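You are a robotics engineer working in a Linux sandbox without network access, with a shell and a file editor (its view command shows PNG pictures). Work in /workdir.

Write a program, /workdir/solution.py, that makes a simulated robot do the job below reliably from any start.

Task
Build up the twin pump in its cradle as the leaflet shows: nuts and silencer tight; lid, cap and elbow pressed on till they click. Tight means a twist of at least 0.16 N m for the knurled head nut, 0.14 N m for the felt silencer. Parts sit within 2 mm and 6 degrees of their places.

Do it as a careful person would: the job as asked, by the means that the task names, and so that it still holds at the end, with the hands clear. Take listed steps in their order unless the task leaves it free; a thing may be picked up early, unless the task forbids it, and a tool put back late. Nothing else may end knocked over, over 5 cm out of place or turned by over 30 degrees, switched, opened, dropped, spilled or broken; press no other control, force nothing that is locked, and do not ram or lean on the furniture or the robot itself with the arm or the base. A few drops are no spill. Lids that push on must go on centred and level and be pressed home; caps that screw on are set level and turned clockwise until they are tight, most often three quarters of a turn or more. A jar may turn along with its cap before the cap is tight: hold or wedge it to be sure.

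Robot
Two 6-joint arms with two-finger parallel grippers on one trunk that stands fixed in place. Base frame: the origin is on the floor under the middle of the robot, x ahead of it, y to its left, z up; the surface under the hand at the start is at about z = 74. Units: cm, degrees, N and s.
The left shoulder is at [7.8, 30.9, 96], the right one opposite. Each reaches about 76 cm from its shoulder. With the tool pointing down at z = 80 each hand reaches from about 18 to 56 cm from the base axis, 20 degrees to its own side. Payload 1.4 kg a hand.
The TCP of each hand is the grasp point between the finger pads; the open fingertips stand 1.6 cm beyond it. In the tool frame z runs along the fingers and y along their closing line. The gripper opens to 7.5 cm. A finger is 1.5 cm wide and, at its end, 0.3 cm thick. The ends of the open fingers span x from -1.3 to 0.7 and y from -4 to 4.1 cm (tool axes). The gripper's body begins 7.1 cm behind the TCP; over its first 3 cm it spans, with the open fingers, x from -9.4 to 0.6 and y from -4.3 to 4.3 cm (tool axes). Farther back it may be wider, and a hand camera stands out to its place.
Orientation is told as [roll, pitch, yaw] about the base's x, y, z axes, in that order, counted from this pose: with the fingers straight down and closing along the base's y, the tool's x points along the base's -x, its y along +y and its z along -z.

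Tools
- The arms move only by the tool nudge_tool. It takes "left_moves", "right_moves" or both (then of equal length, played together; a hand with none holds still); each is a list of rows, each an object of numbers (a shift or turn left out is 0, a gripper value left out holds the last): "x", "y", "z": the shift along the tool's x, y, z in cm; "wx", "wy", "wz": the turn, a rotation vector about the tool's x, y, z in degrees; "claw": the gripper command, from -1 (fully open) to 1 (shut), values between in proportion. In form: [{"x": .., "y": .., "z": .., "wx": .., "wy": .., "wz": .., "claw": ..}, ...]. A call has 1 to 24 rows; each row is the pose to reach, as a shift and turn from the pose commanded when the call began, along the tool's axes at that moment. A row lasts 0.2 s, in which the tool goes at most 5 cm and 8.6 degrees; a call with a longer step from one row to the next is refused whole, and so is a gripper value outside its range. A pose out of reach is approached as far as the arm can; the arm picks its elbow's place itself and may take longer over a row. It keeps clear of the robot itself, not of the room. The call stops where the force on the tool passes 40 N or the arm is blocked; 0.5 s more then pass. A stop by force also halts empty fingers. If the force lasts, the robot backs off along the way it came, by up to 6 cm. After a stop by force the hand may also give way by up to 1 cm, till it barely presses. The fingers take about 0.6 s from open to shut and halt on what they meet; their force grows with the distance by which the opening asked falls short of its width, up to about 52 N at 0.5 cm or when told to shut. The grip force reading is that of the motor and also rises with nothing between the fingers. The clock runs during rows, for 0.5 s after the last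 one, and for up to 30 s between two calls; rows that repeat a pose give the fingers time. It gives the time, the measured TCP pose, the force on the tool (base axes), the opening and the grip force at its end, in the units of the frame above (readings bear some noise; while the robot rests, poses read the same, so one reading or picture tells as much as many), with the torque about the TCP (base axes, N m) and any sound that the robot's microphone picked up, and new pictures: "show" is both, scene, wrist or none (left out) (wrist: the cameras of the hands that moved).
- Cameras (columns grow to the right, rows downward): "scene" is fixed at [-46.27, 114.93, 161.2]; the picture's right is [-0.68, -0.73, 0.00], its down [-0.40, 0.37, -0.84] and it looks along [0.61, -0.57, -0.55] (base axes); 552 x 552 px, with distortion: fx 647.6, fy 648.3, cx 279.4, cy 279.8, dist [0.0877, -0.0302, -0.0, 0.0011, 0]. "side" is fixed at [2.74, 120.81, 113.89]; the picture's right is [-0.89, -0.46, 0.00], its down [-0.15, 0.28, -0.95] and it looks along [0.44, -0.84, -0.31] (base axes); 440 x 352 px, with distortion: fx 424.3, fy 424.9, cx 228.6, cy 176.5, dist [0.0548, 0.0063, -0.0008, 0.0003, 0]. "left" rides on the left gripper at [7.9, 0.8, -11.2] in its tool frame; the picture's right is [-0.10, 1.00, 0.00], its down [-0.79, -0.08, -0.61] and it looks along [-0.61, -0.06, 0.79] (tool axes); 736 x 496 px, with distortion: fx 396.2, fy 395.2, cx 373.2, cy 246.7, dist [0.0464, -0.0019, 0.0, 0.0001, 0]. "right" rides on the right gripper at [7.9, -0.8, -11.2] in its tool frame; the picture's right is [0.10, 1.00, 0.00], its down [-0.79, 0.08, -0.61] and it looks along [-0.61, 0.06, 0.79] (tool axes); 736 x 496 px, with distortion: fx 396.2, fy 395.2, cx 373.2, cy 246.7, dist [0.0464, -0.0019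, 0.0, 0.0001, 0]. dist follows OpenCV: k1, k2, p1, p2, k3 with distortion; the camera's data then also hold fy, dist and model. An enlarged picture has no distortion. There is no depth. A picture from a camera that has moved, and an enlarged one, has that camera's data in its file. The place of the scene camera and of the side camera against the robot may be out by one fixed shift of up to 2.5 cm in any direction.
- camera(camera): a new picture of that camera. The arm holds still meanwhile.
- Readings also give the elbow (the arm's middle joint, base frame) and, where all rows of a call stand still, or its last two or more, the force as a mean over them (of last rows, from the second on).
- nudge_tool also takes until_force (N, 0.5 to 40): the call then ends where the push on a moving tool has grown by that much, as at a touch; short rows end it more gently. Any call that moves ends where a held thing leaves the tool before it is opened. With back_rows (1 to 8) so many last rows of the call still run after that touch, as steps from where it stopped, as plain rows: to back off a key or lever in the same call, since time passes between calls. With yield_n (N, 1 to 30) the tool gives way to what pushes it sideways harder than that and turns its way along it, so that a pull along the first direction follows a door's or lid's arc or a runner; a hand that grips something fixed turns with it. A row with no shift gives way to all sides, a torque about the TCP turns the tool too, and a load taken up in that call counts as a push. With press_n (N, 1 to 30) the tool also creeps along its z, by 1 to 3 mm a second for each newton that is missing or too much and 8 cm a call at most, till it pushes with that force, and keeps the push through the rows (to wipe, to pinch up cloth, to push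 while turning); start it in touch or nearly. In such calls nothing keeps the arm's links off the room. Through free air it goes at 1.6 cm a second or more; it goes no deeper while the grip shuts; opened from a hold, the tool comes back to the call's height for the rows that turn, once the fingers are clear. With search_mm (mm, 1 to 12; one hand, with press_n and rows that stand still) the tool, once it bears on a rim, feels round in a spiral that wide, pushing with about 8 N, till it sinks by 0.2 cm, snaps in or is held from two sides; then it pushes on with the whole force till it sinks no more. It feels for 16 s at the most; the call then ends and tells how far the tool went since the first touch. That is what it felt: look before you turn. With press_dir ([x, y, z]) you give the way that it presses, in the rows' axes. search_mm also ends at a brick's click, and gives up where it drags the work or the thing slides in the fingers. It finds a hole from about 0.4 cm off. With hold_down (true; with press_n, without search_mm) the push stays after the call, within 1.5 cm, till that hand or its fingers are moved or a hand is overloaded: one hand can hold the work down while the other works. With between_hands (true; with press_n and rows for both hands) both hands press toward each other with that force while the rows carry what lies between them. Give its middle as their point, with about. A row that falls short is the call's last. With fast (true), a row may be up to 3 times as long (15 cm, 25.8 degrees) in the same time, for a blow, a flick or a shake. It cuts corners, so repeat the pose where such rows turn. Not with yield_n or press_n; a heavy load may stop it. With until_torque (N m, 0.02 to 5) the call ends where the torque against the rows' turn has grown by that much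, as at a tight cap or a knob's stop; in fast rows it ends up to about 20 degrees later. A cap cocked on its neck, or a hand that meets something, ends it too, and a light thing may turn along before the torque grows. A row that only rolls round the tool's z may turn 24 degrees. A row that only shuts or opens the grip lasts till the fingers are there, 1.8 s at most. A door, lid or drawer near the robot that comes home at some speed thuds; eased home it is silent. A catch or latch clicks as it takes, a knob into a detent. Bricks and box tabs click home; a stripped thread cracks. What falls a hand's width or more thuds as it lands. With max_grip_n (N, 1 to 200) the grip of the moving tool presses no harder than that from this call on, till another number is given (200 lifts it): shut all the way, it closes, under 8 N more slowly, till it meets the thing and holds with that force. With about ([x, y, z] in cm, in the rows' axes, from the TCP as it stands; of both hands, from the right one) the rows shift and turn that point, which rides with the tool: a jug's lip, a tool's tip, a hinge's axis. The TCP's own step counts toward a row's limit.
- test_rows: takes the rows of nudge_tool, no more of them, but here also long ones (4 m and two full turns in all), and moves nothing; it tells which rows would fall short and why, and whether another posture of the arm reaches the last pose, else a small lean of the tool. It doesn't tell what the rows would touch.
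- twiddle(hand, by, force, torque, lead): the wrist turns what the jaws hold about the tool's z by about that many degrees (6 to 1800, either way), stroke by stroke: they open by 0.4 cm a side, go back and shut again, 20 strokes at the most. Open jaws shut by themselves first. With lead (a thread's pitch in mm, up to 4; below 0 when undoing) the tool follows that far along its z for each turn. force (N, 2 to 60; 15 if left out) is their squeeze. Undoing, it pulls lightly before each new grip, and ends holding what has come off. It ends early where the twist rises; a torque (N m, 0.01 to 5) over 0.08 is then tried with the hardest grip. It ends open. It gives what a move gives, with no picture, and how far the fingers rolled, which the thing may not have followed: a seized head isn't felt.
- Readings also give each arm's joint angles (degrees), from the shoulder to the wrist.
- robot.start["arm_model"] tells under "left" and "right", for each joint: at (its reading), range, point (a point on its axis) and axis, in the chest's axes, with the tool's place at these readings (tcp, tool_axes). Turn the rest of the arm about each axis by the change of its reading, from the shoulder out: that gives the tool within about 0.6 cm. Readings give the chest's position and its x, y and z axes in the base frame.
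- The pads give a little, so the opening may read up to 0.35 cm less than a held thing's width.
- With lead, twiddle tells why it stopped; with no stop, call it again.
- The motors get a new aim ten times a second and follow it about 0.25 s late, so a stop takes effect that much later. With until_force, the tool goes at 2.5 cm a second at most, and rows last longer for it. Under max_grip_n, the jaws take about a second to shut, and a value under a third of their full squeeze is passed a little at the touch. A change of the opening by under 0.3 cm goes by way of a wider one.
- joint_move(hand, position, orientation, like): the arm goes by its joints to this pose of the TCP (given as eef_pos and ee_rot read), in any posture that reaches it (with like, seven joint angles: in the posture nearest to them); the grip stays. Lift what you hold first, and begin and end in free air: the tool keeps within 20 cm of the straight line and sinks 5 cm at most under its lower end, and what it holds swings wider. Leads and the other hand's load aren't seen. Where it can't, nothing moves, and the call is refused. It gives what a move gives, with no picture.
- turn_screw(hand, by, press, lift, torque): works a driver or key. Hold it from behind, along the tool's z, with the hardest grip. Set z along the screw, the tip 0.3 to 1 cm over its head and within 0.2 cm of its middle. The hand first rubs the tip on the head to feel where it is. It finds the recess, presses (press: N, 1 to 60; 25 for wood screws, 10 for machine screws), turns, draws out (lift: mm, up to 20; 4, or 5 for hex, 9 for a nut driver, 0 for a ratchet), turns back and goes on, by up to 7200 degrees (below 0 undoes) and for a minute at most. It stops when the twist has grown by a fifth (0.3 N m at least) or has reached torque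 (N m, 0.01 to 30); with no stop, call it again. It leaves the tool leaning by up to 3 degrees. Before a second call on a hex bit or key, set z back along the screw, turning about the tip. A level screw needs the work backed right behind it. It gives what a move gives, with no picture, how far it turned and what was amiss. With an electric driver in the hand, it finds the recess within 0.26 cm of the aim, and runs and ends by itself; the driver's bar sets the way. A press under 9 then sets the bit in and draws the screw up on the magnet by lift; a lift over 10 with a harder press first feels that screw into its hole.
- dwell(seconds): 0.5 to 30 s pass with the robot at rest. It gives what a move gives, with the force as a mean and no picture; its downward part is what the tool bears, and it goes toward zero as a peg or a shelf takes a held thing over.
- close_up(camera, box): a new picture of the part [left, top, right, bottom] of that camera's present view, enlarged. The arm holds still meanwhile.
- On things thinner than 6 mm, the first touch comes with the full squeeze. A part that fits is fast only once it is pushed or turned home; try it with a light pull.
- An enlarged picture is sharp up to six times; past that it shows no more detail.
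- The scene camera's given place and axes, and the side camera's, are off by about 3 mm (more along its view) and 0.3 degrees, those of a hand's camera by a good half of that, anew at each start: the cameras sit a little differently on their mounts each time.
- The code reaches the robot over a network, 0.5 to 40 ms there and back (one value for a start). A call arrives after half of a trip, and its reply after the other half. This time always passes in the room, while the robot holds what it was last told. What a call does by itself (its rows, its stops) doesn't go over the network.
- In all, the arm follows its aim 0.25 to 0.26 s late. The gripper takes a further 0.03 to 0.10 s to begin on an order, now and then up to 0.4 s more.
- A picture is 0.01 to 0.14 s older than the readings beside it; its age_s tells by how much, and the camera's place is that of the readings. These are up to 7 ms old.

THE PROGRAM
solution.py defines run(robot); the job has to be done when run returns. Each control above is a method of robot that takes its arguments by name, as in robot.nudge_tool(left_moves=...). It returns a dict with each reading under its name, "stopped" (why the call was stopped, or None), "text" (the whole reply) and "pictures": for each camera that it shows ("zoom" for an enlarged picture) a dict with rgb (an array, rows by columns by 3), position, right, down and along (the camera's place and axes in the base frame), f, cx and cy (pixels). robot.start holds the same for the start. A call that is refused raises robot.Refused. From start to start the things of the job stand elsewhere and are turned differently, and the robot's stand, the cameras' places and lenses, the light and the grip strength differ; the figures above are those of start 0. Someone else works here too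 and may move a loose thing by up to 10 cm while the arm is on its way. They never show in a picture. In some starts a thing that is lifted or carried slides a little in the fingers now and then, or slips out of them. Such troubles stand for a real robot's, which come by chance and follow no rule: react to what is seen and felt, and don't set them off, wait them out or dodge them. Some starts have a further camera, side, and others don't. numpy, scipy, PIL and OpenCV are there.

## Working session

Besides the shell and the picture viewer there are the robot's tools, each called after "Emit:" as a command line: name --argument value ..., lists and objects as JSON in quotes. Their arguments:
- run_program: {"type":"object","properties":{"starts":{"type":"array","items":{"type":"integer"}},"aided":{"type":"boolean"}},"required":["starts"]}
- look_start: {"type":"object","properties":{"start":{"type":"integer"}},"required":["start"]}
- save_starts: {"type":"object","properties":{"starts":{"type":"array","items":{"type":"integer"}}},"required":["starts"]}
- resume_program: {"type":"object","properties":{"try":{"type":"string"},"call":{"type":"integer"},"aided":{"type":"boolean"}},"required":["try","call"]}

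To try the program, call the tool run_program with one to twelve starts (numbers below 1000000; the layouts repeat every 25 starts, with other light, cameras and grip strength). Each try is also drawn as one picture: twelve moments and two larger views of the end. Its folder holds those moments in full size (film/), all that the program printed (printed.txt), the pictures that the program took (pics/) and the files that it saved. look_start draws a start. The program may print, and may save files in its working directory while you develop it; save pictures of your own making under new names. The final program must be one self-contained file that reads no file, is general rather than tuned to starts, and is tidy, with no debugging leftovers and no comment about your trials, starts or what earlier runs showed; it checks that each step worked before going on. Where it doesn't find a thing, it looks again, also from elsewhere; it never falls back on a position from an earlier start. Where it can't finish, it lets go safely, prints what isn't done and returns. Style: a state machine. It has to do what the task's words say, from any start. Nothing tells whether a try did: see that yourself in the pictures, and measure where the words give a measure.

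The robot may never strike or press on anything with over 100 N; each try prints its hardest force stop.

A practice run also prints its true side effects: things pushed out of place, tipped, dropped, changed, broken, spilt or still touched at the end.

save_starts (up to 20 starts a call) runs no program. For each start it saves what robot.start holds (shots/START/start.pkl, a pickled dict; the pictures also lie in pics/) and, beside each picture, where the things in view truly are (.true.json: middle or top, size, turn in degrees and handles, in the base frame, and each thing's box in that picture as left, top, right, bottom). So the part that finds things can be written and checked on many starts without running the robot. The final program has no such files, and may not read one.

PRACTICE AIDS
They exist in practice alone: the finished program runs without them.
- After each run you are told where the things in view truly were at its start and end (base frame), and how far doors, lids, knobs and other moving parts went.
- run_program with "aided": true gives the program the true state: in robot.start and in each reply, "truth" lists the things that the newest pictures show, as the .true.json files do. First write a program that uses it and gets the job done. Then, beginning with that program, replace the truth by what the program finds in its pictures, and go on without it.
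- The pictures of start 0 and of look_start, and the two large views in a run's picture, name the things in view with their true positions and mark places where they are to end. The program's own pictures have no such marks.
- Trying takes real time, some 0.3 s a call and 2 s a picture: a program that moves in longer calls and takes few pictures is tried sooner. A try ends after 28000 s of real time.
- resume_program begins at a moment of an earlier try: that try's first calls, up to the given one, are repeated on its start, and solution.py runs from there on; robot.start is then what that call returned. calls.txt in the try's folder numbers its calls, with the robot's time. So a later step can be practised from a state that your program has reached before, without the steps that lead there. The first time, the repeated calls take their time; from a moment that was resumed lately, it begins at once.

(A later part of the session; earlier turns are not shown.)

```bash
cd /workdir && cat src/a_base.py src/b_vision.py
```

```text
"""Builds up the twin pump in its cradle with a two-armed robot.

Lengths are in cm and angles in degrees. Poses are 4 x 4 matrices.
"""
import itertools

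import cv2
import numpy as np
from scipy.sparse.csgraph import dijkstra
from scipy.spatial import ConvexHull
from scipy.spatial.transform import Rotation

cv2.setNumThreads(1)

TABLE = 74.0
BED = TABLE + 0.3
UP = np.array([0.0, 0.0, 1.0])
DOWNWARD = np.diag([-1.0, 1.0, -1.0])


# ---------------------------------------------------------------- geometry

def turn(vector):
    """Rotation matrix of a rotation vector."""
    return cv2.Rodrigues(np.radians(np.asarray(vector, float)))[0]


def turn_of(matrix):
    """Rotation vector of a rotation matrix."""
    return Rotation.from_matrix(matrix[:3, :3]).as_rotvec(degrees=True)


def pose(position=(0, 0, 0), rotation=None, yaw=0.0):
    out = np.eye(4)
    out[:3, :3] = turn([0, 0, yaw]) if rotation is None else rotation
    out[:3, 3] = position
    return out


def inverse(a):
    return pose(-a[:3, :3].T @ a[:3, 3], a[:3, :3].T)


def carry(a, points):
    return np.asarray(points, float) @ a[:3, :3].T + a[:3, 3]


def shifted(a, shift):
    return pose(a[:3, 3] + shift, a[:3, :3])


def step(six):
    """Pose of a small step: three shifts and a rotation vector."""
    return pose(six[:3], turn(six[3:]))


def step_of(a):
    return np.r_[a[:3, 3], turn_of(a)]


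def adjoint(a):
    """Maps a small step in the frame that `a` describes to one in its parent frame."""
    out = np.zeros((6, 6))
    out[:3, :3] = out[3:, 3:] = a[:3, :3]
    out[:3, 3:] = np.radians(np.cross(a[:3, 3], a[:3, :3].T).T)
    return out


def spread(shift, angle):
    """Covariance of a small step."""
    return np.diag(np.r_[np.broadcast_to(shift, 3), np.broadcast_to(angle, 3)].astype(float) ** 2)


def unit(v):
    return v / np.maximum(np.linalg.norm(v, axis=-1, keepdims=True), 1e-9)


def norm(v):
    return float(np.linalg.norm(v))


def wrap(angle, period=360.0):
    return (angle + period / 2) % period - period / 2


def heading(v):
    return float(np.degrees(np.arctan2(v[1], v[0])))


def yaw_of(a):
    return heading([a[0, 0] + a[1, 1], a[1, 0] - a[0, 1]])


def tilt_of(a):
    return float(np.degrees(np.arccos(np.clip(a[2, 2], -1, 1))))


def level_dir(angle):
    return np.array([np.cos(np.radians(angle)), np.sin(np.radians(angle)), 0.0])


def leaning(yaw, tilt):
    """Rotation of a tool that points down, turned by `yaw`, with its tips swung forward by `tilt`."""
    return turn([0, 0, yaw]) @ turn([0, -tilt, 0]) @ DOWNWARD

# ---------------------------------------------------------------- shapes and their fit to pictures

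def outline(length, width, radius=0.0, centre=(0, 0), corners=6):
    """Counter-clockwise corner points of a rounded rectangle."""
    points = []
    for quarter, (sx, sy) in enumerate(((1, 1), (-1, 1), (-1, -1), (1, -1))):
        for angle in np.linspace(0, np.pi / 2, corners if radius else 1) + quarter * np.pi / 2:
            points.append([sx * (length / 2 - radius) + radius * np.cos(angle),
                           sy * (width / 2 - radius) + radius * np.sin(angle)])
    return np.array(points) + centre


def circle(radius, centre=(0, 0), corners=48):
    angles = np.arange(corners) * 2 * np.pi / corners
    return radius * np.c_[np.cos(angles), np.sin(angles)] + centre


def at_height(points, z):
    return np.c_[points, np.full(len(points), float(z))]


class Solid:
    """A convex body."""

    def __init__(self, planes, corners):
        self.planes, self.corners = planes, corners
        self.low, self.high = corners.min(0), corners.max(0)
        self.centre = (self.low + self.high) / 2
        self.radius = np.linalg.norm(corners - self.centre, axis=1).max()


class Shape:
    """Edges that show in a picture, and convex solids that hide edges."""

    def __init__(self, spacing=0.25, contrast=1.0):
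        self.spacing, self.contrast = spacing, contrast
        self.points, self.tangents = np.zeros((0, 3)), np.zeros((0, 3))
        self.posts, self.solids = [], []

    def line(self, corners, closed=False):
        corners = np.array(corners, float)
        if closed:
            corners = np.r_[corners, corners[:1]]
        run = np.r_[0, np.cumsum(np.linalg.norm(np.diff(corners, axis=0), axis=1))]
        count = max(int(run[-1] / self.spacing + 0.37), 14 if closed else 2)
        marks = (np.arange(count) + 0.5) * run[-1] / count

        def along(s):
            return np.stack([np.interp(s, run, c) for c in corners.T], 1)
        self.points = np.r_[self.points, along(marks)]
        self.tangents = np.r_[self.tangents, unit(along(marks + 0.02) - along(marks - 0.02))]
        return self

    def loop(self, points, z):
        return self.line(at_height(points, z), closed=True)

    def ring(self, radius, z, centre=(0, 0)):
        return self.loop(circle(radius, centre), z)

    def post(self, radius, start, end):
        """A round bar, of which the two flanks show."""
        self.posts.append((radius, np.array(start, float), np.array(end, float)))
        return self

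    def solid(self, corners):
        corners = np.array(corners, float)
        self.solids.append(Solid(np.unique(ConvexHull(corners).equations.round(4), axis=0), corners))
        return self

    def prism(self, points, low, high):
        return self.solid(np.r_[at_height(points, low), at_height(points, high)])

    def block(self, points, low, high):
        return self.prism(points, low, high).loop(points, low).loop(points, high)

    def column(self, radius, low, high, centre=(0, 0)):
        self.post(radius, (*centre, low), (*centre, high))
        return self.prism(circle(radius, centre, 20), low, high)

    def add(self, other, where=np.eye(4), edges=True):
        rotation, shift = where[:3, :3], where[:3, 3]
        if edges:
            self.points = np.r_[self.points, carry(where, other.points)]
            self.tangents = np.r_[self.tangents, other.tangents @ rotation.T]
            self.posts += [(r, carry(where, a), carry(where, b)) for r, a, b in other.posts]
        for solid in other.solids:
            normals = solid.planes[:, :3] @ rotation.T
            self.solids.append(Solid(np.c_[normals, solid.planes[:, 3] - normals @ shift], carry(where, solid.corners)))
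        return self

    def hides(self, eye, points, grow=-0.03):
        """Tells for each point whether a solid lies between it and the eye."""
        hidden = np.zeros(len(points), bool)
        rays = points - eye
        directions = unit(rays)
        for solid in self.solids:
            planes, offset = solid.planes, solid.centre - eye
            near = np.flatnonzero(~hidden & (offset @ offset - (directions @ offset) ** 2 < (solid.radius + 0.3) ** 2))
            if not len(near):
                continue
            rate = rays[near] @ planes[:, :3].T
            rate[np.abs(rate) < 1e-9] = 1e-9
            cross = (grow - planes[:, :3] @ eye - planes[:, 3]) / rate
            enter = np.where(rate < 0, cross, 0).max(1)
            leave = np.where(rate > 0, cross, 1).min(1)
            hidden[near] = np.maximum(enter, 0) < np.minimum(leave, 1)
        return hidden

    def edges(self, eye):
        """Points and tangents of all edges as seen from the eye, hidden ones included."""
        points, tangents = [self.points], [self.tangents]
        for radius, start, end in self.posts:
            axis = unit(end - start)
            toward = eye - start - axis * ((eye - start) @ axis)
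            ratio = min(radius / max(norm(toward), 1e-6), 1.0)
            toward = unit(toward)
            count = max(int(norm(end - start) / self.spacing + 0.37), 2)
            spine = start + np.outer((np.arange(count) + 0.5) / count, end - start)
            for side in (-1, 1):
                points.append(spine + radius * (ratio * toward + side * np.sqrt(1 - ratio ** 2) * np.cross(axis, toward)))
                tangents.append(np.tile(axis, (count, 1)))
        return np.concatenate(points), np.concatenate(tangents)

    def gaps(self, centres, radii, enough):
        """How far each ball is from the solids, at least; gaps wider than `enough` are not told apart."""
        flat = centres.reshape(-1, 3)
        radii = np.broadcast_to(radii, centres.shape[:-1]).ravel()
        gaps = np.full(len(flat), float(enough))
        low, high = flat.T - radii - enough, flat.T + radii + enough
        lowest, highest = low.min(1), high.max(1)
        for solid in self.solids:
            if (lowest > solid.high).any() or (highest < solid.low).any():
                continue
            near = np.flatnonzero((low[2] < solid.high[2]) & (low[1] < solid.high[1]) & (high[1] > solid.low[1]))
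            near = near[(low[0, near] < solid.high[0]) & (high[0, near] > solid.low[0])]
            outside = (flat[near] @ solid.planes[:, :3].T + solid.planes[:, 3]).max(1)
            beyond = np.maximum(np.maximum(solid.low - flat[near], flat[near] - solid.high), 0)
            outside = np.where(outside > 0, np.maximum(outside, np.linalg.norm(beyond, axis=1)), outside)
            gaps[near] = np.minimum(gaps[near], outside - radii[near])
        return gaps.reshape(centres.shape[:-1])


class View:
    """One picture with its lens."""

    BINS = 8

    def __init__(self, picture):
        self.rgb = np.ascontiguousarray(picture["rgb"], np.uint8)
        self.size = np.array(self.rgb.shape[1::-1])
        self.focal = np.array([picture["f"], picture.get("fy", picture["f"])], float)
        self.centre = np.array([picture["cx"], picture["cy"]], float)
        self.dist = np.array(picture.get("dist", np.zeros(5)), float)
        self.stated = pose(picture["position"], Rotation.from_matrix(
            np.c_[picture["right"], picture["down"], picture["along"]]).as_matrix())
        self._slopes = self._distances = self._colours = None

    def project(self, points):
        depth = np.maximum(points[..., 2], 0.5)
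        x, y = points[..., 0] / depth, points[..., 1] / depth
        if self.dist.any():
            k1, k2, p1, p2, _ = self.dist
            r2 = np.minimum(x * x + y * y, 3.0)
            gain = 1 + r2 * (k1 + k2 * r2) + 2 * (p2 * x + p1 * y)
            x, y = x * gain + p2 * r2, y * gain + p1 * r2
        return np.stack([x * self.focal[0] + self.centre[0], y * self.focal[1] + self.centre[1]], -1)

    def rays(self, pixels):
        flat = (np.asarray(pixels, float).reshape(-1, 1, 2) - self.centre) / self.focal
        flat = cv2.undistortPoints(flat, np.eye(3), self.dist)[:, 0]
        return np.c_[flat, np.ones(len(flat))]

    def holds(self, pixels, border=3):
        x, y = pixels[..., 0], pixels[..., 1]
        return (x > border) & (y > border) & (x < self.size[0] - 1 - border) & (y < self.size[1] - 1 - border)

    def colours(self):
        """For each colour name, how well each pixel fits it, from 0 to 1."""
        if self._colours is None:
            red, green, blue = cv2.split(cv2.GaussianBlur(self.rgb.astype(np.float32), (0, 0), 0.9))
            light = (red + green + blue) / 3 + 6
            greenness = np.minimum((green - red) / 0.42, (green - blue) / 0.2) / light
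            mat = greenness > 0.55
            level = light / (np.median(light[mat]) if mat.mean() > 0.03 else 75.0)
            warmth, redness = (np.minimum(red, green) - blue) / light, (red - green) / light

            def over(value, low, high):
                return np.clip((value - low) / (high - low), 0, 1)
            maps = {"mat": over(greenness, 0.35, 0.65) * over(level, 0.25, 0.45),
                    "red": over(redness, 0.35, 0.7) * over(warmth, 0.4, 0.25),
                    "copper": over(redness, 0.2, 0.4) * over(warmth, 0.15, 0.3),
                    "yellow": over(warmth, 0.15, 0.4) * over(redness, 0.6, 0.4) * over(redness, -0.15, -0.03),
                    "blue": over((blue - np.maximum(red, green)) / light, 0.12, 0.35)}
            maps["plain"] = 1 - np.max(list(maps.values()), 0)
            maps["dark"] = np.maximum(maps["plain"] * over(level, 1.3, 0.9), over(level, 0.7, 0.5))
            maps["light"] = maps["plain"] * over(level, 0.9, 1.3)
            maps["paper"] = over(level, 1.1, 1.5) * over((red - blue) / light, -0.12, -0.04)
            self._colours = maps
        return self._colours

    def colour(self, name, pixels):
        """How well these pixels fit a colour, or miss it if its name begins with "not"."""
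        cells = np.rint(pixels.clip(0, self.size - 1)).astype(int)
        values = self.colours()[name.split()[-1]][cells[..., 1], cells[..., 0]]
        return 1 - values if name.startswith("not") else values

    def slopes(self):
        """Colour gradients along the columns and the rows, scaled so that 1 is a faint edge."""
        if self._slopes is None:
            light = cv2.GaussianBlur(np.sqrt(self.rgb.astype(np.float32) + 12), (0, 0), 0.9)
            mixed = cv2.transform(light, np.array([[.58, .58, .58], [1.2, -1.2, 0], [.6, .6, -1.2]], np.float32))
            gx, gy = (cv2.Sobel(mixed, cv2.CV_32F, *order, scale=0.125) for order in ((1, 0), (0, 1)))
            grain = np.median(np.linalg.norm(gx[::4, ::4], axis=2))
            scale = 1 / max(0.045, 2.5 * grain)
            self._slopes = gx * scale, gy * scale
        return self._slopes

    def distances(self):
        """For each edge direction, the distance to the nearest edge of that direction, at half size."""
        if self._distances is None:
            gx, gy = self.slopes()
            xx, yy, xy = (gx * gx).sum(2), (gy * gy).sum(2), (gx * gy).sum(2)
            angle = 0.5 * np.arctan2(2 * xy, xx - yy)
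            strength = np.sqrt(np.hypot(2 * xy, xx - yy)) * 100
            found = cv2.Canny(*((strength * f(angle)).clip(-3e4, 3e4).astype(np.int16) for f in (np.cos, np.sin)),
                              110, 200, L2gradient=True)
            rows, columns = np.nonzero(found)
            bins = angle[rows, columns] * self.BINS / np.pi
            maps = []
            for k in range(self.BINS):
                free = np.ones((self.size[::-1] + 1) // 2, np.uint8)
                alike = np.abs(wrap(bins - k, self.BINS)) < 0.9
                free[rows[alike] // 2, columns[alike] // 2] = 0
                maps.append(np.minimum(cv2.distanceTransform(free, cv2.DIST_L2, 3) * 2, 255).astype(np.uint8))
            self._distances = np.array(maps)
        return self._distances

    def peaks(self, pixels, normals, reach, contrast=1.0, count=4):
        """The nearest strong edges along each normal: their offsets and their weights."""
        offsets = np.arange(-reach, reach + 1, dtype=np.float32)
        grid = (pixels[:, None] + offsets[None, :, None] * normals[:, None]).astype(np.float32)
        tangent = (normals[:, None, ::-1] * [1.5, -1.5]).astype(np.float32)
        gx, gy = (sum(cv2.remap(g, grid + k * tangent, None, cv2.INTER_LINEAR) for k in (-1, 0, 1)) / 3
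                  for g in self.slopes())
        nx, ny = normals[:, 0, None, None], normals[:, 1, None, None]
        power = np.sqrt(((gx * nx + gy * ny) ** 2).sum(2))
        aside = np.sqrt(((gy * nx - gx * ny) ** 2).sum(2))
        left, middle, right = power[:, :-2], power[:, 1:-1], power[:, 2:]
        clean = np.maximum(middle - 1.6 * aside[:, 1:-1], 0)
        weight = ((middle > left) & (middle >= right)) * clean ** 2 / (clean ** 2 + 1.5 * contrast ** 2)
        weight *= 0.6 + 0.4 * middle / (middle.max(1, keepdims=True) + 1e-6)
        place = offsets[1:-1] + 0.5 * (right - left) / np.maximum(2 * middle - left - right, 1e-6)
        best = np.argsort(-weight * np.exp(-(offsets[1:-1] / reach) ** 2), axis=1)[:, :count]
        return np.take_along_axis(place.clip(-reach, reach), best, 1), np.take_along_axis(weight, best, 1)


class Fit:
    """The pose of a shape in a camera's frame, from the edges in one picture.

    `guess` is the expected pose and `doubt` its covariance, as a step in the shape's frame.
    `cover` holds solids, in the camera's frame, that may hide the shape.
    """

    def __init__(self, view, shape, guess, doubt, cover=None):
        self.view, self.shape, self.cover = view, shape, cover
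        self.guess, self.doubt = guess, doubt
        self.pose, self.info = guess, np.zeros((6, 6))
        self.score, self.count, self.rank = 0.0, 0, -9.0
        self.measured = np.zeros(6)

    def visible(self, where):
        eye = inverse(where)[:3, 3]
        points, tangents = self.shape.edges(eye)
        seen = carry(where, points)
        keep = np.flatnonzero((seen[:, 2] > 2) & self.view.holds(self.view.project(seen)))
        keep = keep[~self.shape.hides(eye, points[keep])]
        if self.cover is not None:
            keep = keep[~self.cover.hides(np.zeros(3), seen[keep], 0.06)]
        return points[keep], tangents[keep]

    def linearise(self, where, points, tangents):
        """Pixels of the edge points, their normals, and how the pixels move with a step."""
        seen = carry(where, points)
        pixels = self.view.project(seen)
        by_shift = np.stack([(self.view.project(seen + 0.01 * axis) - pixels) / 0.01 for axis in where[:3, :3].T], 2)
        by_turn = np.radians(np.cross(points[:, None], by_shift))
        normals = unit(np.einsum("nij,nj->ni", by_shift, tangents))[:, ::-1] * [1, -1]
        return pixels, normals, np.concatenate([by_shift, by_turn], 2)

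    def search(self, keep=3, tries=1500):
        """Scatters poses over the doubt and returns those that lie best on the picture's edges."""
        points, tangents = self.visible(self.guess)
        if len(points) < 12:
            return []
        random = np.random.default_rng(0)
        some = random.permutation(len(points))[:160]
        points, tangents = points[some], tangents[some]
        _, normals, moves = self.linearise(self.guess, points, tangents)
        root = np.linalg.cholesky(self.doubt)
        _, gains, axes = np.linalg.svd((moves @ root).reshape(-1, 6) / np.sqrt(len(points)), full_matrices=False)
        maps = self.view.distances()
        bins = np.rint(np.arctan2(normals[:, 1], normals[:, 0]) * View.BINS / np.pi).astype(int) % View.BINS
        draws = np.r_[np.zeros((1, 6)), random.normal(size=(tries, 6)) * 1.2]
        blur = max(gains[0] * 0.5, 4.0)
        while True:
            steps = draws @ axes @ root.T
            moved = points @ Rotation.from_rotvec(steps[:, 3:], degrees=True).as_matrix().transpose(0, 2, 1)
            pixels = self.view.project(carry(self.guess, moved + steps[:, None, :3]))
            cell = (pixels.clip(0, self.view.size - 1) / 2).astype(int)
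            miss = np.where(self.view.holds(pixels), maps[bins, cell[..., 1], cell[..., 0]] / blur, 0.8)
            cost = np.minimum(miss, 1).mean(1) + 0.003 * (draws ** 2).sum(1)
            order = np.argsort(cost)
            if blur <= 4.0:
                break
            blur = max(blur * 0.55, 4.0)
            parents = draws[order[:40]]
            jitter = random.normal(size=(tries // 2, 6)) * np.minimum(0.6 * blur / gains, 0.5)
            draws = np.r_[parents, parents[np.arange(tries // 2) % 40] + jitter]
        chosen = []
        for k in order[:200]:
            if len(chosen) < keep and all(norm((draws[k] - draws[j]) * gains) > 5 for j in chosen):
                chosen.append(k)
        return [self.guess @ step(steps[k]) for k in chosen]

    def refine(self, where, blurs=(4.0, 2.2, 1.2)):
        """Pulls the edges onto the picture from this pose, and keeps the result if it is the best so far."""
        stiffness = np.linalg.inv(self.doubt)
        points, tangents = self.visible(where)
        for blur in blurs:
            if blur == blurs[-1]:
                points, tangents = self.visible(where)
            if len(points) < 12:
                return self
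            pixels, normals, moves = self.linearise(where, points, tangents)
            rows = np.einsum("ni,nij->nj", normals, moves)
            places, weights = self.view.peaks(pixels, normals, int(3 * blur + 3), self.shape.contrast)
            offset, change = step_of(inverse(self.guess) @ where), np.zeros(6)
            for _ in range(6):
                miss = places - (rows @ change)[:, None]
                match = weights * np.exp(-0.5 * (miss / blur) ** 2)
                share = match / (match.sum(1, keepdims=True) + 0.15)
                scale = min(1.0, 60 / len(points)) / blur ** 2
                info = scale * rows.T @ (rows * share.sum(1)[:, None])
                pull = scale * rows.T @ (share * places).sum(1)
                change = np.linalg.solve(info + stiffness, pull - stiffness @ offset)
            where = where @ step(change)
        score = float(np.minimum(match.max(1) / 0.6, 1).mean())
        total = offset + change
        rank = score * len(points) / (len(points) + 15) - 0.003 * total @ stiffness @ total
        if rank > self.rank:
            self.pose, self.info, self.score, self.count, self.rank = where, info, score, len(points), rank
            self.measured = pull + info @ offset
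        return self

    def run(self, keep=3, tries=1500):
        self.refine(self.guess)
        for start in self.search(keep, tries) if keep else ():
            self.refine(start)
        return self.temper() if self.count else self

    def temper(self):
        """Allows for small errors of the shape's own measures, which tell most on its distance."""
        eye = inverse(self.pose)[:3, 3]
        points = self.visible(self.pose)[0]
        if len(points):
            size = max(np.sqrt(points.var(0).sum()), 0.5)
            ray = np.r_[eye - points.mean(0), 0, 0, 0] * 0.01 / size
            damping = np.linalg.inv(np.eye(6) + self.info @ (np.outer(ray, ray) + spread(0.005, 0.3 / size)))
            self.info, self.measured = damping @ self.info, damping @ self.measured
            self.pose = self.guess @ step(self.left @ self.measured)
        return self

    @property
    def left(self):
        """The covariance of the fitted pose."""
        return np.linalg.inv(self.info + np.linalg.inv(self.doubt))

    @property
    def offset(self):
        return step_of(inverse(self.guess) @ self.pose)




class Paint:
    """The colours of a thing: groups of points in its frame, each with the colour that should show there.

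    A group may hold several sets of points; each of its points then needs the colour in one set only.
    """

    def __init__(self, *groups):
        self.groups = [(name, np.array(sets, float), enough) for name, enough, *sets in groups]

    def match(self, view, poses, hidden=None):
        """For poses in the camera's frame: how well the worst group fits, and the share of points in view."""
        worst, shown = np.ones(len(poses)), np.ones(len(poses))
        for name, sets, enough in self.groups:
            alive = np.flatnonzero(worst > 0.3)
            points = sets @ poses[alive, None, :3, :3].transpose(0, 1, 3, 2) + poses[alive, None, None, :3, 3]
            pixels = view.project(points)
            seen = view.holds(pixels) & (points[..., 2] > 3)
            if hidden is not None:
                cells = pixels.clip(0, view.size - 1).astype(int)
                seen &= ~hidden[cells[..., 1], cells[..., 0]]
            values, seen = view.colour(name, pixels).max(1), seen.all(1)
            mean = (values * seen).sum(1) / np.maximum(seen.sum(1), 1)
            worst[alive] = np.minimum(worst[alive], np.minimum(mean / enough, 1) * (0.85 + 0.15 * mean))
            shown[alive] = np.minimum(shown[alive], seen.mean(1))
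        return worst, shown
```

```bash
cd /workdir && cat src/c_parts.py src/c_parts_kinds.py
```

```text
# ---------------------------------------------------------------- the hand, the pump and its parts

def camera_mount(side):
    """The hand camera's pose in the tool frame, as built."""
    mirror = 1 if side == "left" else -1
    axes = [[-0.0985 * mirror, 0.9951, 0], [-0.7874, -0.078 * mirror, -0.6116], [-0.6085, -0.0608 * mirror, 0.7912]]
    return pose([7.9, 0.8 * mirror, -11.25], Rotation.from_matrix(np.transpose(axes)).as_matrix())


def hand_balls(side, width):
    """Centres and radii of balls that fill the hand, in the tool frame. The fingers' ends come first."""
    balls = []
    for z, back, thick in ((1.3, -0.8, 0.32), (0.7, -1.3, 0.42), (0.0, -1.8, 0.53), (-0.8, -2.4, 0.65),
                           (-1.7, -3.1, 0.9), (-2.7, -3.9, 1.3), (-3.9, -4.9, 1.8), (-5.4, -7.8, 2.4)):
        radius = thick / 2
        for x in np.linspace(0.65 - radius, back + radius, int((0.65 - back - thick) / max(radius, 0.45)) + 2):
            balls += [(x, sign * (width / 2 + radius), z, radius + 0.02 * (1.3 - z)) for sign in (-1, 1)]
    reach = max(4.4, width / 2 + 2.6) - 1.1
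    balls += [(x, y, -7.9, 1.6) for x in np.linspace(-8.3, 0.1, 5) for y in np.linspace(-reach, reach, 5)]
    balls += [(-4.4, 0, z, 3.5) for z in (-11, -14, -17, -20)] + [(-8.2, 0, -10.5, 2.2)]
    camera = camera_mount(side) @ [0, 0, -1.2, 1]
    balls += [(*np.interp(k, [0, 7], [0, 1]) * (camera[:3] - [-1, 0, -13]) + [-1, 0, -13], 1.0) for k in range(7)]
    balls.append((*camera[:3], 1.75))
    balls = np.array(balls)
    return balls[:, :3], balls[:, 3]


def hand_cover(width):
    """The solids of the hand that stand in its camera's view, in the tool frame."""
    shape = Shape()
    finger = np.array([(0.6, 0, 1.55), (-0.8, 0, 1.4), (0.6, 0.33, 1.55), (-0.8, 0.33, 1.4), (0.72, 0, -6),
                       (0.72, 2.4, -5.4), (-4.8, 0, -3.8), (-7.8, 0, -5.6), (-7.8, 2.4, -5.6)]) + [0, width / 2, 0]
    shape.solid(finger[:7].tolist() + [(-4.8, width / 2 + 2.0, -5.6)]).solid(finger[4:])
    shape.solid((finger[:7] * [1, -1, 1]).tolist() + [(-4.8, -width / 2 - 2.0, -5.6)]).solid(finger[4:] * [1, -1, 1])
    return shape.prism(outline(10.6, 11 + 0.4 * width, 0, (-4.1, 0)), -10, -6.4)


def finger_shape(side, width):
    """The edges of the fingers and their carriages, in the tool frame."""
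    mirror, half = 1 if side == "left" else -1, width / 2
    shape = Shape()
    for sign in (-1, 1):
        back = (-4.743, 0.096, -3.788) if sign < 0 and half > 3 else (-3.553, 0.064, -2.256)
        for corners in ([(0.587, 0.296, 1.379), (0.649, 0.722, -1.274)], [(0.649, 0.722, -1.274), (0.719, 2.325, -5.353)],
                        [(0.437, -0.012, 1.479), (-0.777, -0.012, 1.32)], [(-0.777, -0.012, 1.32), back],
                        [(0.587, 0.03, 1.479), (0.587, 0.15, 1.479)], [(0.587, 0.15, 1.479), (0.587, 0.27, 1.479)]):
            shape.line((np.array(corners) + [0, half, 0]) * [1, sign * mirror, 1])
    shape.line([(1.145, mirror * (-half - 0.4), -6.574), (1.145, mirror * (-half - 2.0), -6.574)])
    return shape.line([(1.119, mirror * max(half - 3.1, 0.5 - half), -6.756), (1.119, mirror * (half - 0.6), -6.756)])


def leaflet_shape():
    corners = [(0, -21, 1.0), (0, 21, 1.0), (14.9, 21, 27.0), (14.9, -21, 27.0)]
    shape = Shape(0.8)
    for k in range(4):
        shape.line([corners[k - 1], corners[k]])
    return shape.solid(corners + [(x, y, 0) for x in (0, 22) for y in (-21, 21)])



PLAN = outline(8.8, 5.6, 1.02)
BANKS, STUDS = (6.0, -6.0), (3.4, -3.4)


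def pump_shape():
    """The bare pump in its cradle. The origin is at the height BED; the capacitor's cup lies toward +x."""
    shape = Shape(0.3).prism(outline(12.4, 22), -0.3, 0.77).loop(outline(12.4, 22), 0.77)
    shape.solid([(x, y, z) for x, z in circle(4.3, (0, 5.6), 16) for y in (-9.6, 9.6)])
    for y in BANKS:
        shape.prism(PLAN + [0, y], 10.1, 10.7).loop(PLAN + [0, y], 10.7).ring(1.87, 10.7, (0, y))
        shape.prism(circle(2.18, (0, y), 20), 12.3, 13.0)
        shape.ring(2.184, 12.99, (0, y)).ring(1.93, 13.25, (0, y)).ring(0.387, 13.615, (0, y))
        for x in STUDS:
            shape.column(0.294, 11.0, 17.9, (x, y)).prism(circle(0.16, (x, y), 8), 17.9, 18.3).ring(0.164, 18.32, (x, y))
            shape.ring(0.462, 0.98, (np.sign(x) * 5.2, np.sign(y) * 10.0))
            shape.loop(outline(2.6, 2.58, 0, (np.sign(x) * 4.13, y)), 1.7)
    shape.post(1.822, (6, 0, 7.4), (6, 0, 10.06)).prism(circle(1.82, (6, 0), 20), 7.2, 9.85)
    shape.ring(1.822, 10.06, (6, 0)).ring(1.57, 9.85, (6, 0))
    shape.prism(outline(3.4, 4.0, 0, (-4.5, 0)), 7.0, 9.5).prism(outline(2.87, 3.43, 0, (-4.5, 0)), 9.0, 10.09)
    shape.loop(outline(2.87, 3.43, 0, (-4.5, 0)), 10.09).loop(outline(1.034, 2.416, 0, (-4.5, 0)), 10.37)
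    for y in (-0.8, 0, 0.8):
        shape.ring(0.223, 10.51, (-4.5, y))
    return shape


def capacitor_shape():
    shape = Shape(0.2).column(1.5, 0, 6.35).ring(1.5, 0.05).ring(1.41, 6.35).ring(1.2, 6.39)
    return shape.ring(1.51, 2.92).ring(1.51, 4.3)


def lid_shape():
    top = outline(3.4, 4.0, 0.15)
    return Shape(0.2, 7.0).prism(top, 0, 1.08).loop(top, 1.08).loop(outline(3.4, 4.0, 0.4), 0)


def cap_shape():
    return Shape(0.15).column(1.775, 0, 1.88).ring(1.775, 0).ring(1.76, 1.88)


def sleeve_shape():
    return Shape(0.25).column(2.5, 0, 3.2).ring(2.5, 0).ring(2.47, 3.2).ring(2.35, 3.2)


def plate_shape():
    shape = Shape(0.25).block(PLAN, 0, 0.98)
    for sign in (-1, 1):
        shape.ring(0.33, 0.98, (3.4 * sign, 0)).ring(0.33, 0.98, (0, 1.1 * sign))
        shape.post(0.19, (sign, 0, 1.1), (sign, 0, 1.45))
    return shape


def reed_shape():
    shape = Shape(0.15).block(outline(3.41, 1.2, 0.31), 0, 0.77).loop(outline(0.8, 2.81, 0.39), 0.19)
    return shape.prism(outline(0.9, 2.9, 0.4, corners=3), 0, 0.15).ring(0.25, 0.77, (1, 0)).ring(0.25, 0.77, (-1, 0))


def gasket_shape():
    shape = Shape(0.25).loop(PLAN, 0).loop(PLAN, 0.29).loop(outline(4.76, 3.57, 0.4), 0.29)
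    for sign in (-1, 1):
        shape.prism(PLAN[PLAN[:, 0] * sign > 0].tolist() + [(2.38 * sign, 2.8), (2.38 * sign, -2.8)], 0, 0.29)
        shape.prism(outline(6, 1.0, 0, (0, 2.3 * sign)), 0, 0.29).ring(0.36, 0.29, (3.4 * sign, 0))
    return shape


def head_shape():
    """A cylinder head; its brass port lies toward -y."""
    shape = Shape(0.25).block(PLAN, 0, 2.19).ring(0.333, 2.19, (3.4, 0)).ring(0.333, 2.19, (-3.4, 0))
    return shape.ring(0.78, 2.2, (0, -1.6)).ring(0.76, 2.2, (0, 1.2))


def nut_shape():
    shape = Shape(0.12).column(1.04, 0.42, 1.4).ring(1.04, 0.42).ring(1.02, 1.4).ring(0.322, 1.4)
    return shape.prism(circle(0.75, corners=10), 0, 0.42)


def elbow_shape():
    """The push-in elbow; its collar points toward -y."""
    def hoop(radius, y, corners=48):
        return np.insert(circle(radius, (0, 2.02), corners), 1, y, axis=1)
    shape = Shape(0.12).block(outline(1.556, 1.556, 0.21), 0.73, 2.73).column(0.49, 0, 0.73)
    for x, y in outline(1.45, 1.45):
        shape.line([(x, y, 0.85), (x, y, 2.6)])
    shape.post(0.67, (0, -0.78, 2.02), (0, -1.86, 2.02)).post(0.74, (0, -1.86, 2.02), (0, -2.12, 2.02))
    shape.line(hoop(0.74, -1.86), True).line(hoop(0.74, -2.12), True).line(hoop(0.39, -2.12), True)
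    return shape.solid(np.r_[hoop(0.74, -1.86, 16), hoop(0.74, -2.12, 16)]).solid(
        np.r_[hoop(0.67, -0.6, 16), hoop(0.67, -1.86, 16)])


def silencer_shape():
    shape = Shape(0.15).column(1.6, 2.48, 5.2).column(0.81, 0.7, 2.38).column(0.49, 0, 0.7)
    shape.ring(1.5, 2.38).ring(1.625, 4.99).ring(1.1, 5.6).ring(0.285, 5.6).ring(0.49, 0)
    return shape.solid(np.r_[at_height(circle(1.6, corners=20), 5.2), at_height(circle(1.3, corners=20), 5.6)])


def pipe_shape():
    """The link pipe, which runs along y. The origin is midway between the ends of its legs."""
    shape = Shape(0.2).post(0.465, (0, -3.4, 3.55), (0, 3.4, 3.55))
    shape.solid([(x, y, z) for x, z in circle(0.465, (0, 3.55), 12) for y in (-4.4, 4.4)])
    for sign in (-1, 1):
        shape.column(0.465, 0, 2.55, (0, 4.4 * sign)).ring(0.465, 0, (0, 4.4 * sign))
        bend = [(0, sign * y, z) for y, z in circle(1.0, (3.4, 2.55), 12)[:4]]
        for start, end in zip(bend, bend[1:]):
            shape.post(0.465, start, end)
    return shape


def holder_shape():
    """The bar that holds the pipe, and the pipe's bores in it, on the table."""
    shape = Shape(0.3).block(outline(3.2, 20, 0.2, corners=3), 0, 1.16)
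    for y in (-8.4, -4.4, 4.4, 8.4):
        shape.ring(0.555, 1.16, (0, y))
    return shape


def dots(z, *points):
    """Points at one height, each with its mirror images about both axes."""
    return at_height(np.unique([(sx * x, sy * y) for x, y in points for sx in (-1, 1) for sy in (-1, 1)], axis=0), z)


def hoop(radius, z, centre=(0, 0), count=12):
    return at_height(circle(radius, centre, count), z)


def surroundings(points, height, colour="mat"):
    """The paint group that asks for this colour all round a thing."""
    return colour, 0.85, at_height(points[:, :2], 0), at_height(points[:, :2], height)


class Kind:
    """One kind of part.

    period: the turn after which it looks the same, 0 if it is round.
    grips: for each closing line, its yaw against the part's y, the part's width along it, its middle,
        and how far above the part's foot the fingertips stay.
    lead: how far above its seat it first meets the pump.
    fastening: what makes it fast, if anything: "click" or "screw".
    rests: the heights over the table at which it may lie.
    touches: points on its top by which it can be dragged.
    """

    def __init__(self, name, shape, paint, period, grips, lead, fastening=None, rests=(0.0,), touches=()):
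        self.name, self.shape, self.paint, self.period = name, shape, paint, period
        self.grips, self.lead, self.fastening, self.rests, self.touches = grips, lead, fastening, rests, touches
        corners = np.concatenate([solid.corners for solid in shape.solids])
        self.hull = corners[ConvexHull(corners).vertices]
        self.height = corners[:, 2].max()
        self.radius = np.linalg.norm(corners[:, :2], axis=1).max()
        low, high = corners.min(0), corners.max(0)
        lattice = np.array(list(itertools.product(*(np.linspace(a, b, int((b - a) / 1.6) + 2) for a, b in zip(low, high)))))
        radial = np.linalg.norm(lattice[:, :2], axis=1, keepdims=True)
        self.bulk = np.c_[lattice[:, :2] * np.minimum(self.radius / np.maximum(radial, 1e-6), 1), lattice[:, 2]]

    def alike(self, where):
        """All poses in which the part lies as it does in this one."""
        return np.array([where @ pose(yaw=yaw) for yaw in np.arange(0, 360, self.period or 15)])

    def grasps(self, tilts):
        """The ways to hold the part with the tool leaning by these angles."""
        found = []
        for (yaw, width, middle, floor), tilt in itertools.product(self.grips, tilts):
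            for way in (0, 180) if self.period == 360 else (0,):
                rotation = leaning(yaw + way, tilt)
                nip = rotation @ [0.55 * np.clip(tilt / 25, -1, 1), 0, 1.5]
                tool = pose([-nip[0], middle - nip[1], floor - lowest_tip(rotation)[2]], rotation)
                found.append(Grasp(inverse(tool), width, tilt, self.height - floor))
        return found


def lowest_tip(rotation):
    """From the TCP to the lowest corner of the shut fingers, in base axes."""
    corners = np.array([(x, y, z) for x, z in ((0.6, 1.5), (-0.8, 1.35)) for y in (-0.3, 0.3)]) @ rotation.T
    return corners[np.argmin(corners[:, 2])]


class Grasp:
    """A way to hold a part: `hold` is the part's pose in the tool frame, `depth` how far the fingers reach down it."""

    def __init__(self, hold, width, tilt, depth):
        self.hold, self.width, self.tilt, self.depth = hold, width, tilt, depth
        self.wide, self.loose = min(width + 1.5, 7.5), width + 0.6
        self.most_slant = np.degrees(np.arcsin(min(0.5 * depth / (width + 0.5), 0.28)))

    def tool(self, where, slant=0.0):
        """The tool's pose at the part. With `slant`, one finger stands higher, and the part tips as they shut."""
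        pivot = pose([0, -np.sign(slant) * self.width / 2, 1.5])
        level = self.hold[:3, 2]
        return where @ inverse(self.hold) @ pivot @ step([0, 0, 0, *slant * np.cross(level, [0, 1, 0])]) @ inverse(pivot)


class Part:
    def __init__(self, kind, where, rest=0.0, rank=1.0):
        self.kind, self.pose, self.rest, self.rank = kind, where, rest, rank

    @property
    def place(self):
        return self.pose[:3, 3]

    @property
    def level(self):
        """Its pose, set flat on what it rests on."""
        return pose([*self.place[:2], TABLE + self.rest], yaw=yaw_of(self.pose))

    @property
    def fixture(self):
        """The holder or the stand that it rests on, if any."""
        return {PIPE: HOLDER, GASKET: STAND}.get(self.kind) if self.rest else None

    def body(self):
        """Its solids together with those of its fixture."""
        return Shape().add(self.kind.shape).add(self.fixture or Shape(), pose(-self.rest * UP))


AROUND_PLAN = dots(0, (5.1, 0), (5.1, 1.6), (3.6, 3.5), (1.8, 3.5), (0, 3.5))
HEAD_FACE = dots(2.2, (2.4, 0), (3.7, 1.9), (2.0, 2.2), (2.5, 1.0))
HEAD_TOUCHES = dots(2.19, (2.4, 0), (3.2, 1.0), (0, 0))
BRASS_PORT = ("yellow", 0.45, hoop(0.62, 2.15, (0, -1.6), 8), hoop(0.35, 2.1, (0, -1.6), 8), hoop(0.8, 2.2, (0, -1.6), 8))

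CAPACITOR = Kind("capacitor", capacitor_shape(),
                 Paint(("dark", 0.75, hoop(0.7, 6.4)), ("not dark", 0.6, hoop(1.3, 6.35), hoop(1.5, 5.5)),
                       surroundings(circle(2.1, corners=12), 6.3)),
                 0, [(0, 3.0, 0, 3.6)], 2.3)
LID = Kind("lid", lid_shape(),
           Paint(("yellow", 0.9, dots(1.08, (0, 0), (1.2, 1.5), (1.3, 0), (0, 1.6))),
                 surroundings(dots(0, (2.2, 0), (2.2, 1.4), (1.1, 2.5), (0, 2.5)), 1.08, "not yellow")),
           180, [(0, 4.0, 0, 0.15), (90, 3.4, 0, 0.15)], 0.5, "click", touches=dots(1.08, (0, 0)))
CAP = Kind("cap", cap_shape(),
           Paint(("plain", 0.85, np.r_[hoop(0.6, 1.9), hoop(1.35, 1.9)]), ("dark", 0.5, hoop(1.35, 1.9)),
                 surroundings(circle(2.4, corners=12), 1.9)),
           0, [(0, 3.55, 0, 0.4)], 1.6, "click", touches=dots(1.88, (0, 0)))
SLEEVE = Kind("sleeve", sleeve_shape(),
              Paint(("dark", 0.7, hoop(2.4, 3.2, count=16), hoop(2.35, 2.0, count=16)),
                    surroundings(circle(3.1, corners=16), 3.2)),
              0, [(0, 5.0, 0, 1.0)], 2.6, touches=hoop(2.3, 3.2, count=6))
PLATE = Kind("valve plate", plate_shape(),
             Paint(("light", 0.85, dots(0.98, (2.3, 0), (3.7, 1.9), (2.0, 2.2), (0.7, 2.1))),
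                   ("not yellow", 0.95, dots(0.98, (0.6, 1.6), (0, 2.2), (0, 1.0))), surroundings(AROUND_PLAN, 0.98)),
             180, [(0, 5.6, 0, 0.15)], 4.39, touches=dots(0.98, (2.4, 0), (2.6, 1.6), (0.6, 1.9)))
REED = Kind("reed valve", reed_shape(),
            Paint(("blue", 0.75, dots(0.77, (0, 0), (0.45, 0.2), (1.45, 0.2))),
                  surroundings(dots(0, (2.3, 0), (1.4, 1.2)), 0.77, "not blue")),
            180, [(90, 3.41, 0, 0.08), (0, 1.2, 0, 0.24)], 0.72, touches=dots(0.77, (0, 0)))
GASKET = Kind("gasket", gasket_shape(),
              Paint(("red", 0.85, dots(0.29, (0, 2.3), (1.8, 2.3), (3.4, 1.7), (3.4, 0.9))),
                    ("not red", 0.9, dots(0.29, (1.5, 1.0), (0, 0))), surroundings(AROUND_PLAN, 0.29, "not red")),
              180, [(0, 5.6, 0, -0.1)], 3.42, rests=(1.7, 0.0), touches=dots(0.29, (3.4, 1.4)))
BLACK_HEAD = Kind("black head", head_shape(),
                  Paint(("dark", 0.85, HEAD_FACE), BRASS_PORT, surroundings(AROUND_PLAN, 2.19)),
                  360, [(0, 5.6, 0, 0.6)], 3.12, touches=HEAD_TOUCHES)
SILVER_HEAD = Kind("silver head", head_shape(),
                   Paint(("light", 0.8, HEAD_FACE), BRASS_PORT, surroundings(AROUND_PLAN, 2.19)),
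                   360, [(0, 5.6, 0, 0.6)], 3.12, touches=HEAD_TOUCHES)
NUT = Kind("nut", nut_shape(),
           Paint(("plain", 0.8, hoop(0.68, 1.4, count=8)), surroundings(circle(1.6, corners=10), 1.4)),
           0, [(0, 2.06, 0, 0.35)], 0.93, "screw", touches=dots(1.4, (0, 0)))
ELBOW = Kind("elbow", elbow_shape(),
             Paint(("yellow", 0.7, dots(2.73, (0.4, 0.4), (0, 0))),
                   ("blue", 0.45, *([(x, y, z) for x, z in circle(0.7, (0, 2.02), 8)[1:4]] for y in (-1.8, -2.0, -2.2))),
                   surroundings(dots(0, (1.4, 0), (1.3, 1.3)), 2.73, "not yellow")),
             360, [(90, 1.556, 0, 1.1), (0, 2.9, -0.67, 1.1)], 0.73, "click")
SILENCER = Kind("silencer", silencer_shape(),
                Paint(("paper", 0.8, hoop(0.7, 5.6, count=8)), ("dark", 0.7, hoop(1.45, 5.4)),
                      surroundings(circle(2.2, corners=12), 5.4, "not dark")),
                0, [(0, 3.22, 0, 3.2)], 0.7, "screw")
PIPE = Kind("pipe", pipe_shape(),
            Paint(("copper", 0.75, dots(3.6, (0, 0), (0, 1.2), (0, 2.4), (0, 3.6))),
                  ("not copper", 0.9, dots(3.6, (0, 5.6), (1.1, 0), (1.1, 1.8)))),
            180, [(90, 0.93, 0, 2.3)], 0.86, rests=(0.3,))
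KINDS = (GASKET, PIPE, BLACK_HEAD, SILVER_HEAD, PLATE, LID, SILENCER, CAPACITOR, SLEEVE, ELBOW, REED, CAP, NUT)

CRADLE_PAINT = Paint(("copper", 0.4, dots(0.77, (5.8, 0), (5.8, 3), (5.8, 8.5), (4, 10.5), (1.5, 10.5))),
                     ("not mat", 0.9, dots(10.7, (0, 6), (3, 4.5), (3, 7.5), (0, 0))),
                     ("not copper", 0.95, dots(0, (7.5, 0), (7.5, 5), (7.5, 10), (0, 12.3), (4, 12.3))))
LEAFLET_RIM = np.array([(0, y, 1.0) for y in range(-20, 21, 4)] + [(14.9, y, 27.0) for y in range(-20, 21, 4)]
                       + [(14.9 * k / 8, y, 1 + 26 * k / 8) for k in range(1, 8) for y in (-21, 21)])
LEAFLET, HOLDER = leaflet_shape(), holder_shape()
STAND = Shape().prism(outline(12.4, 9.4), 0, 0.7).prism(outline(6.5, 3.4), 0, 1.65)
```

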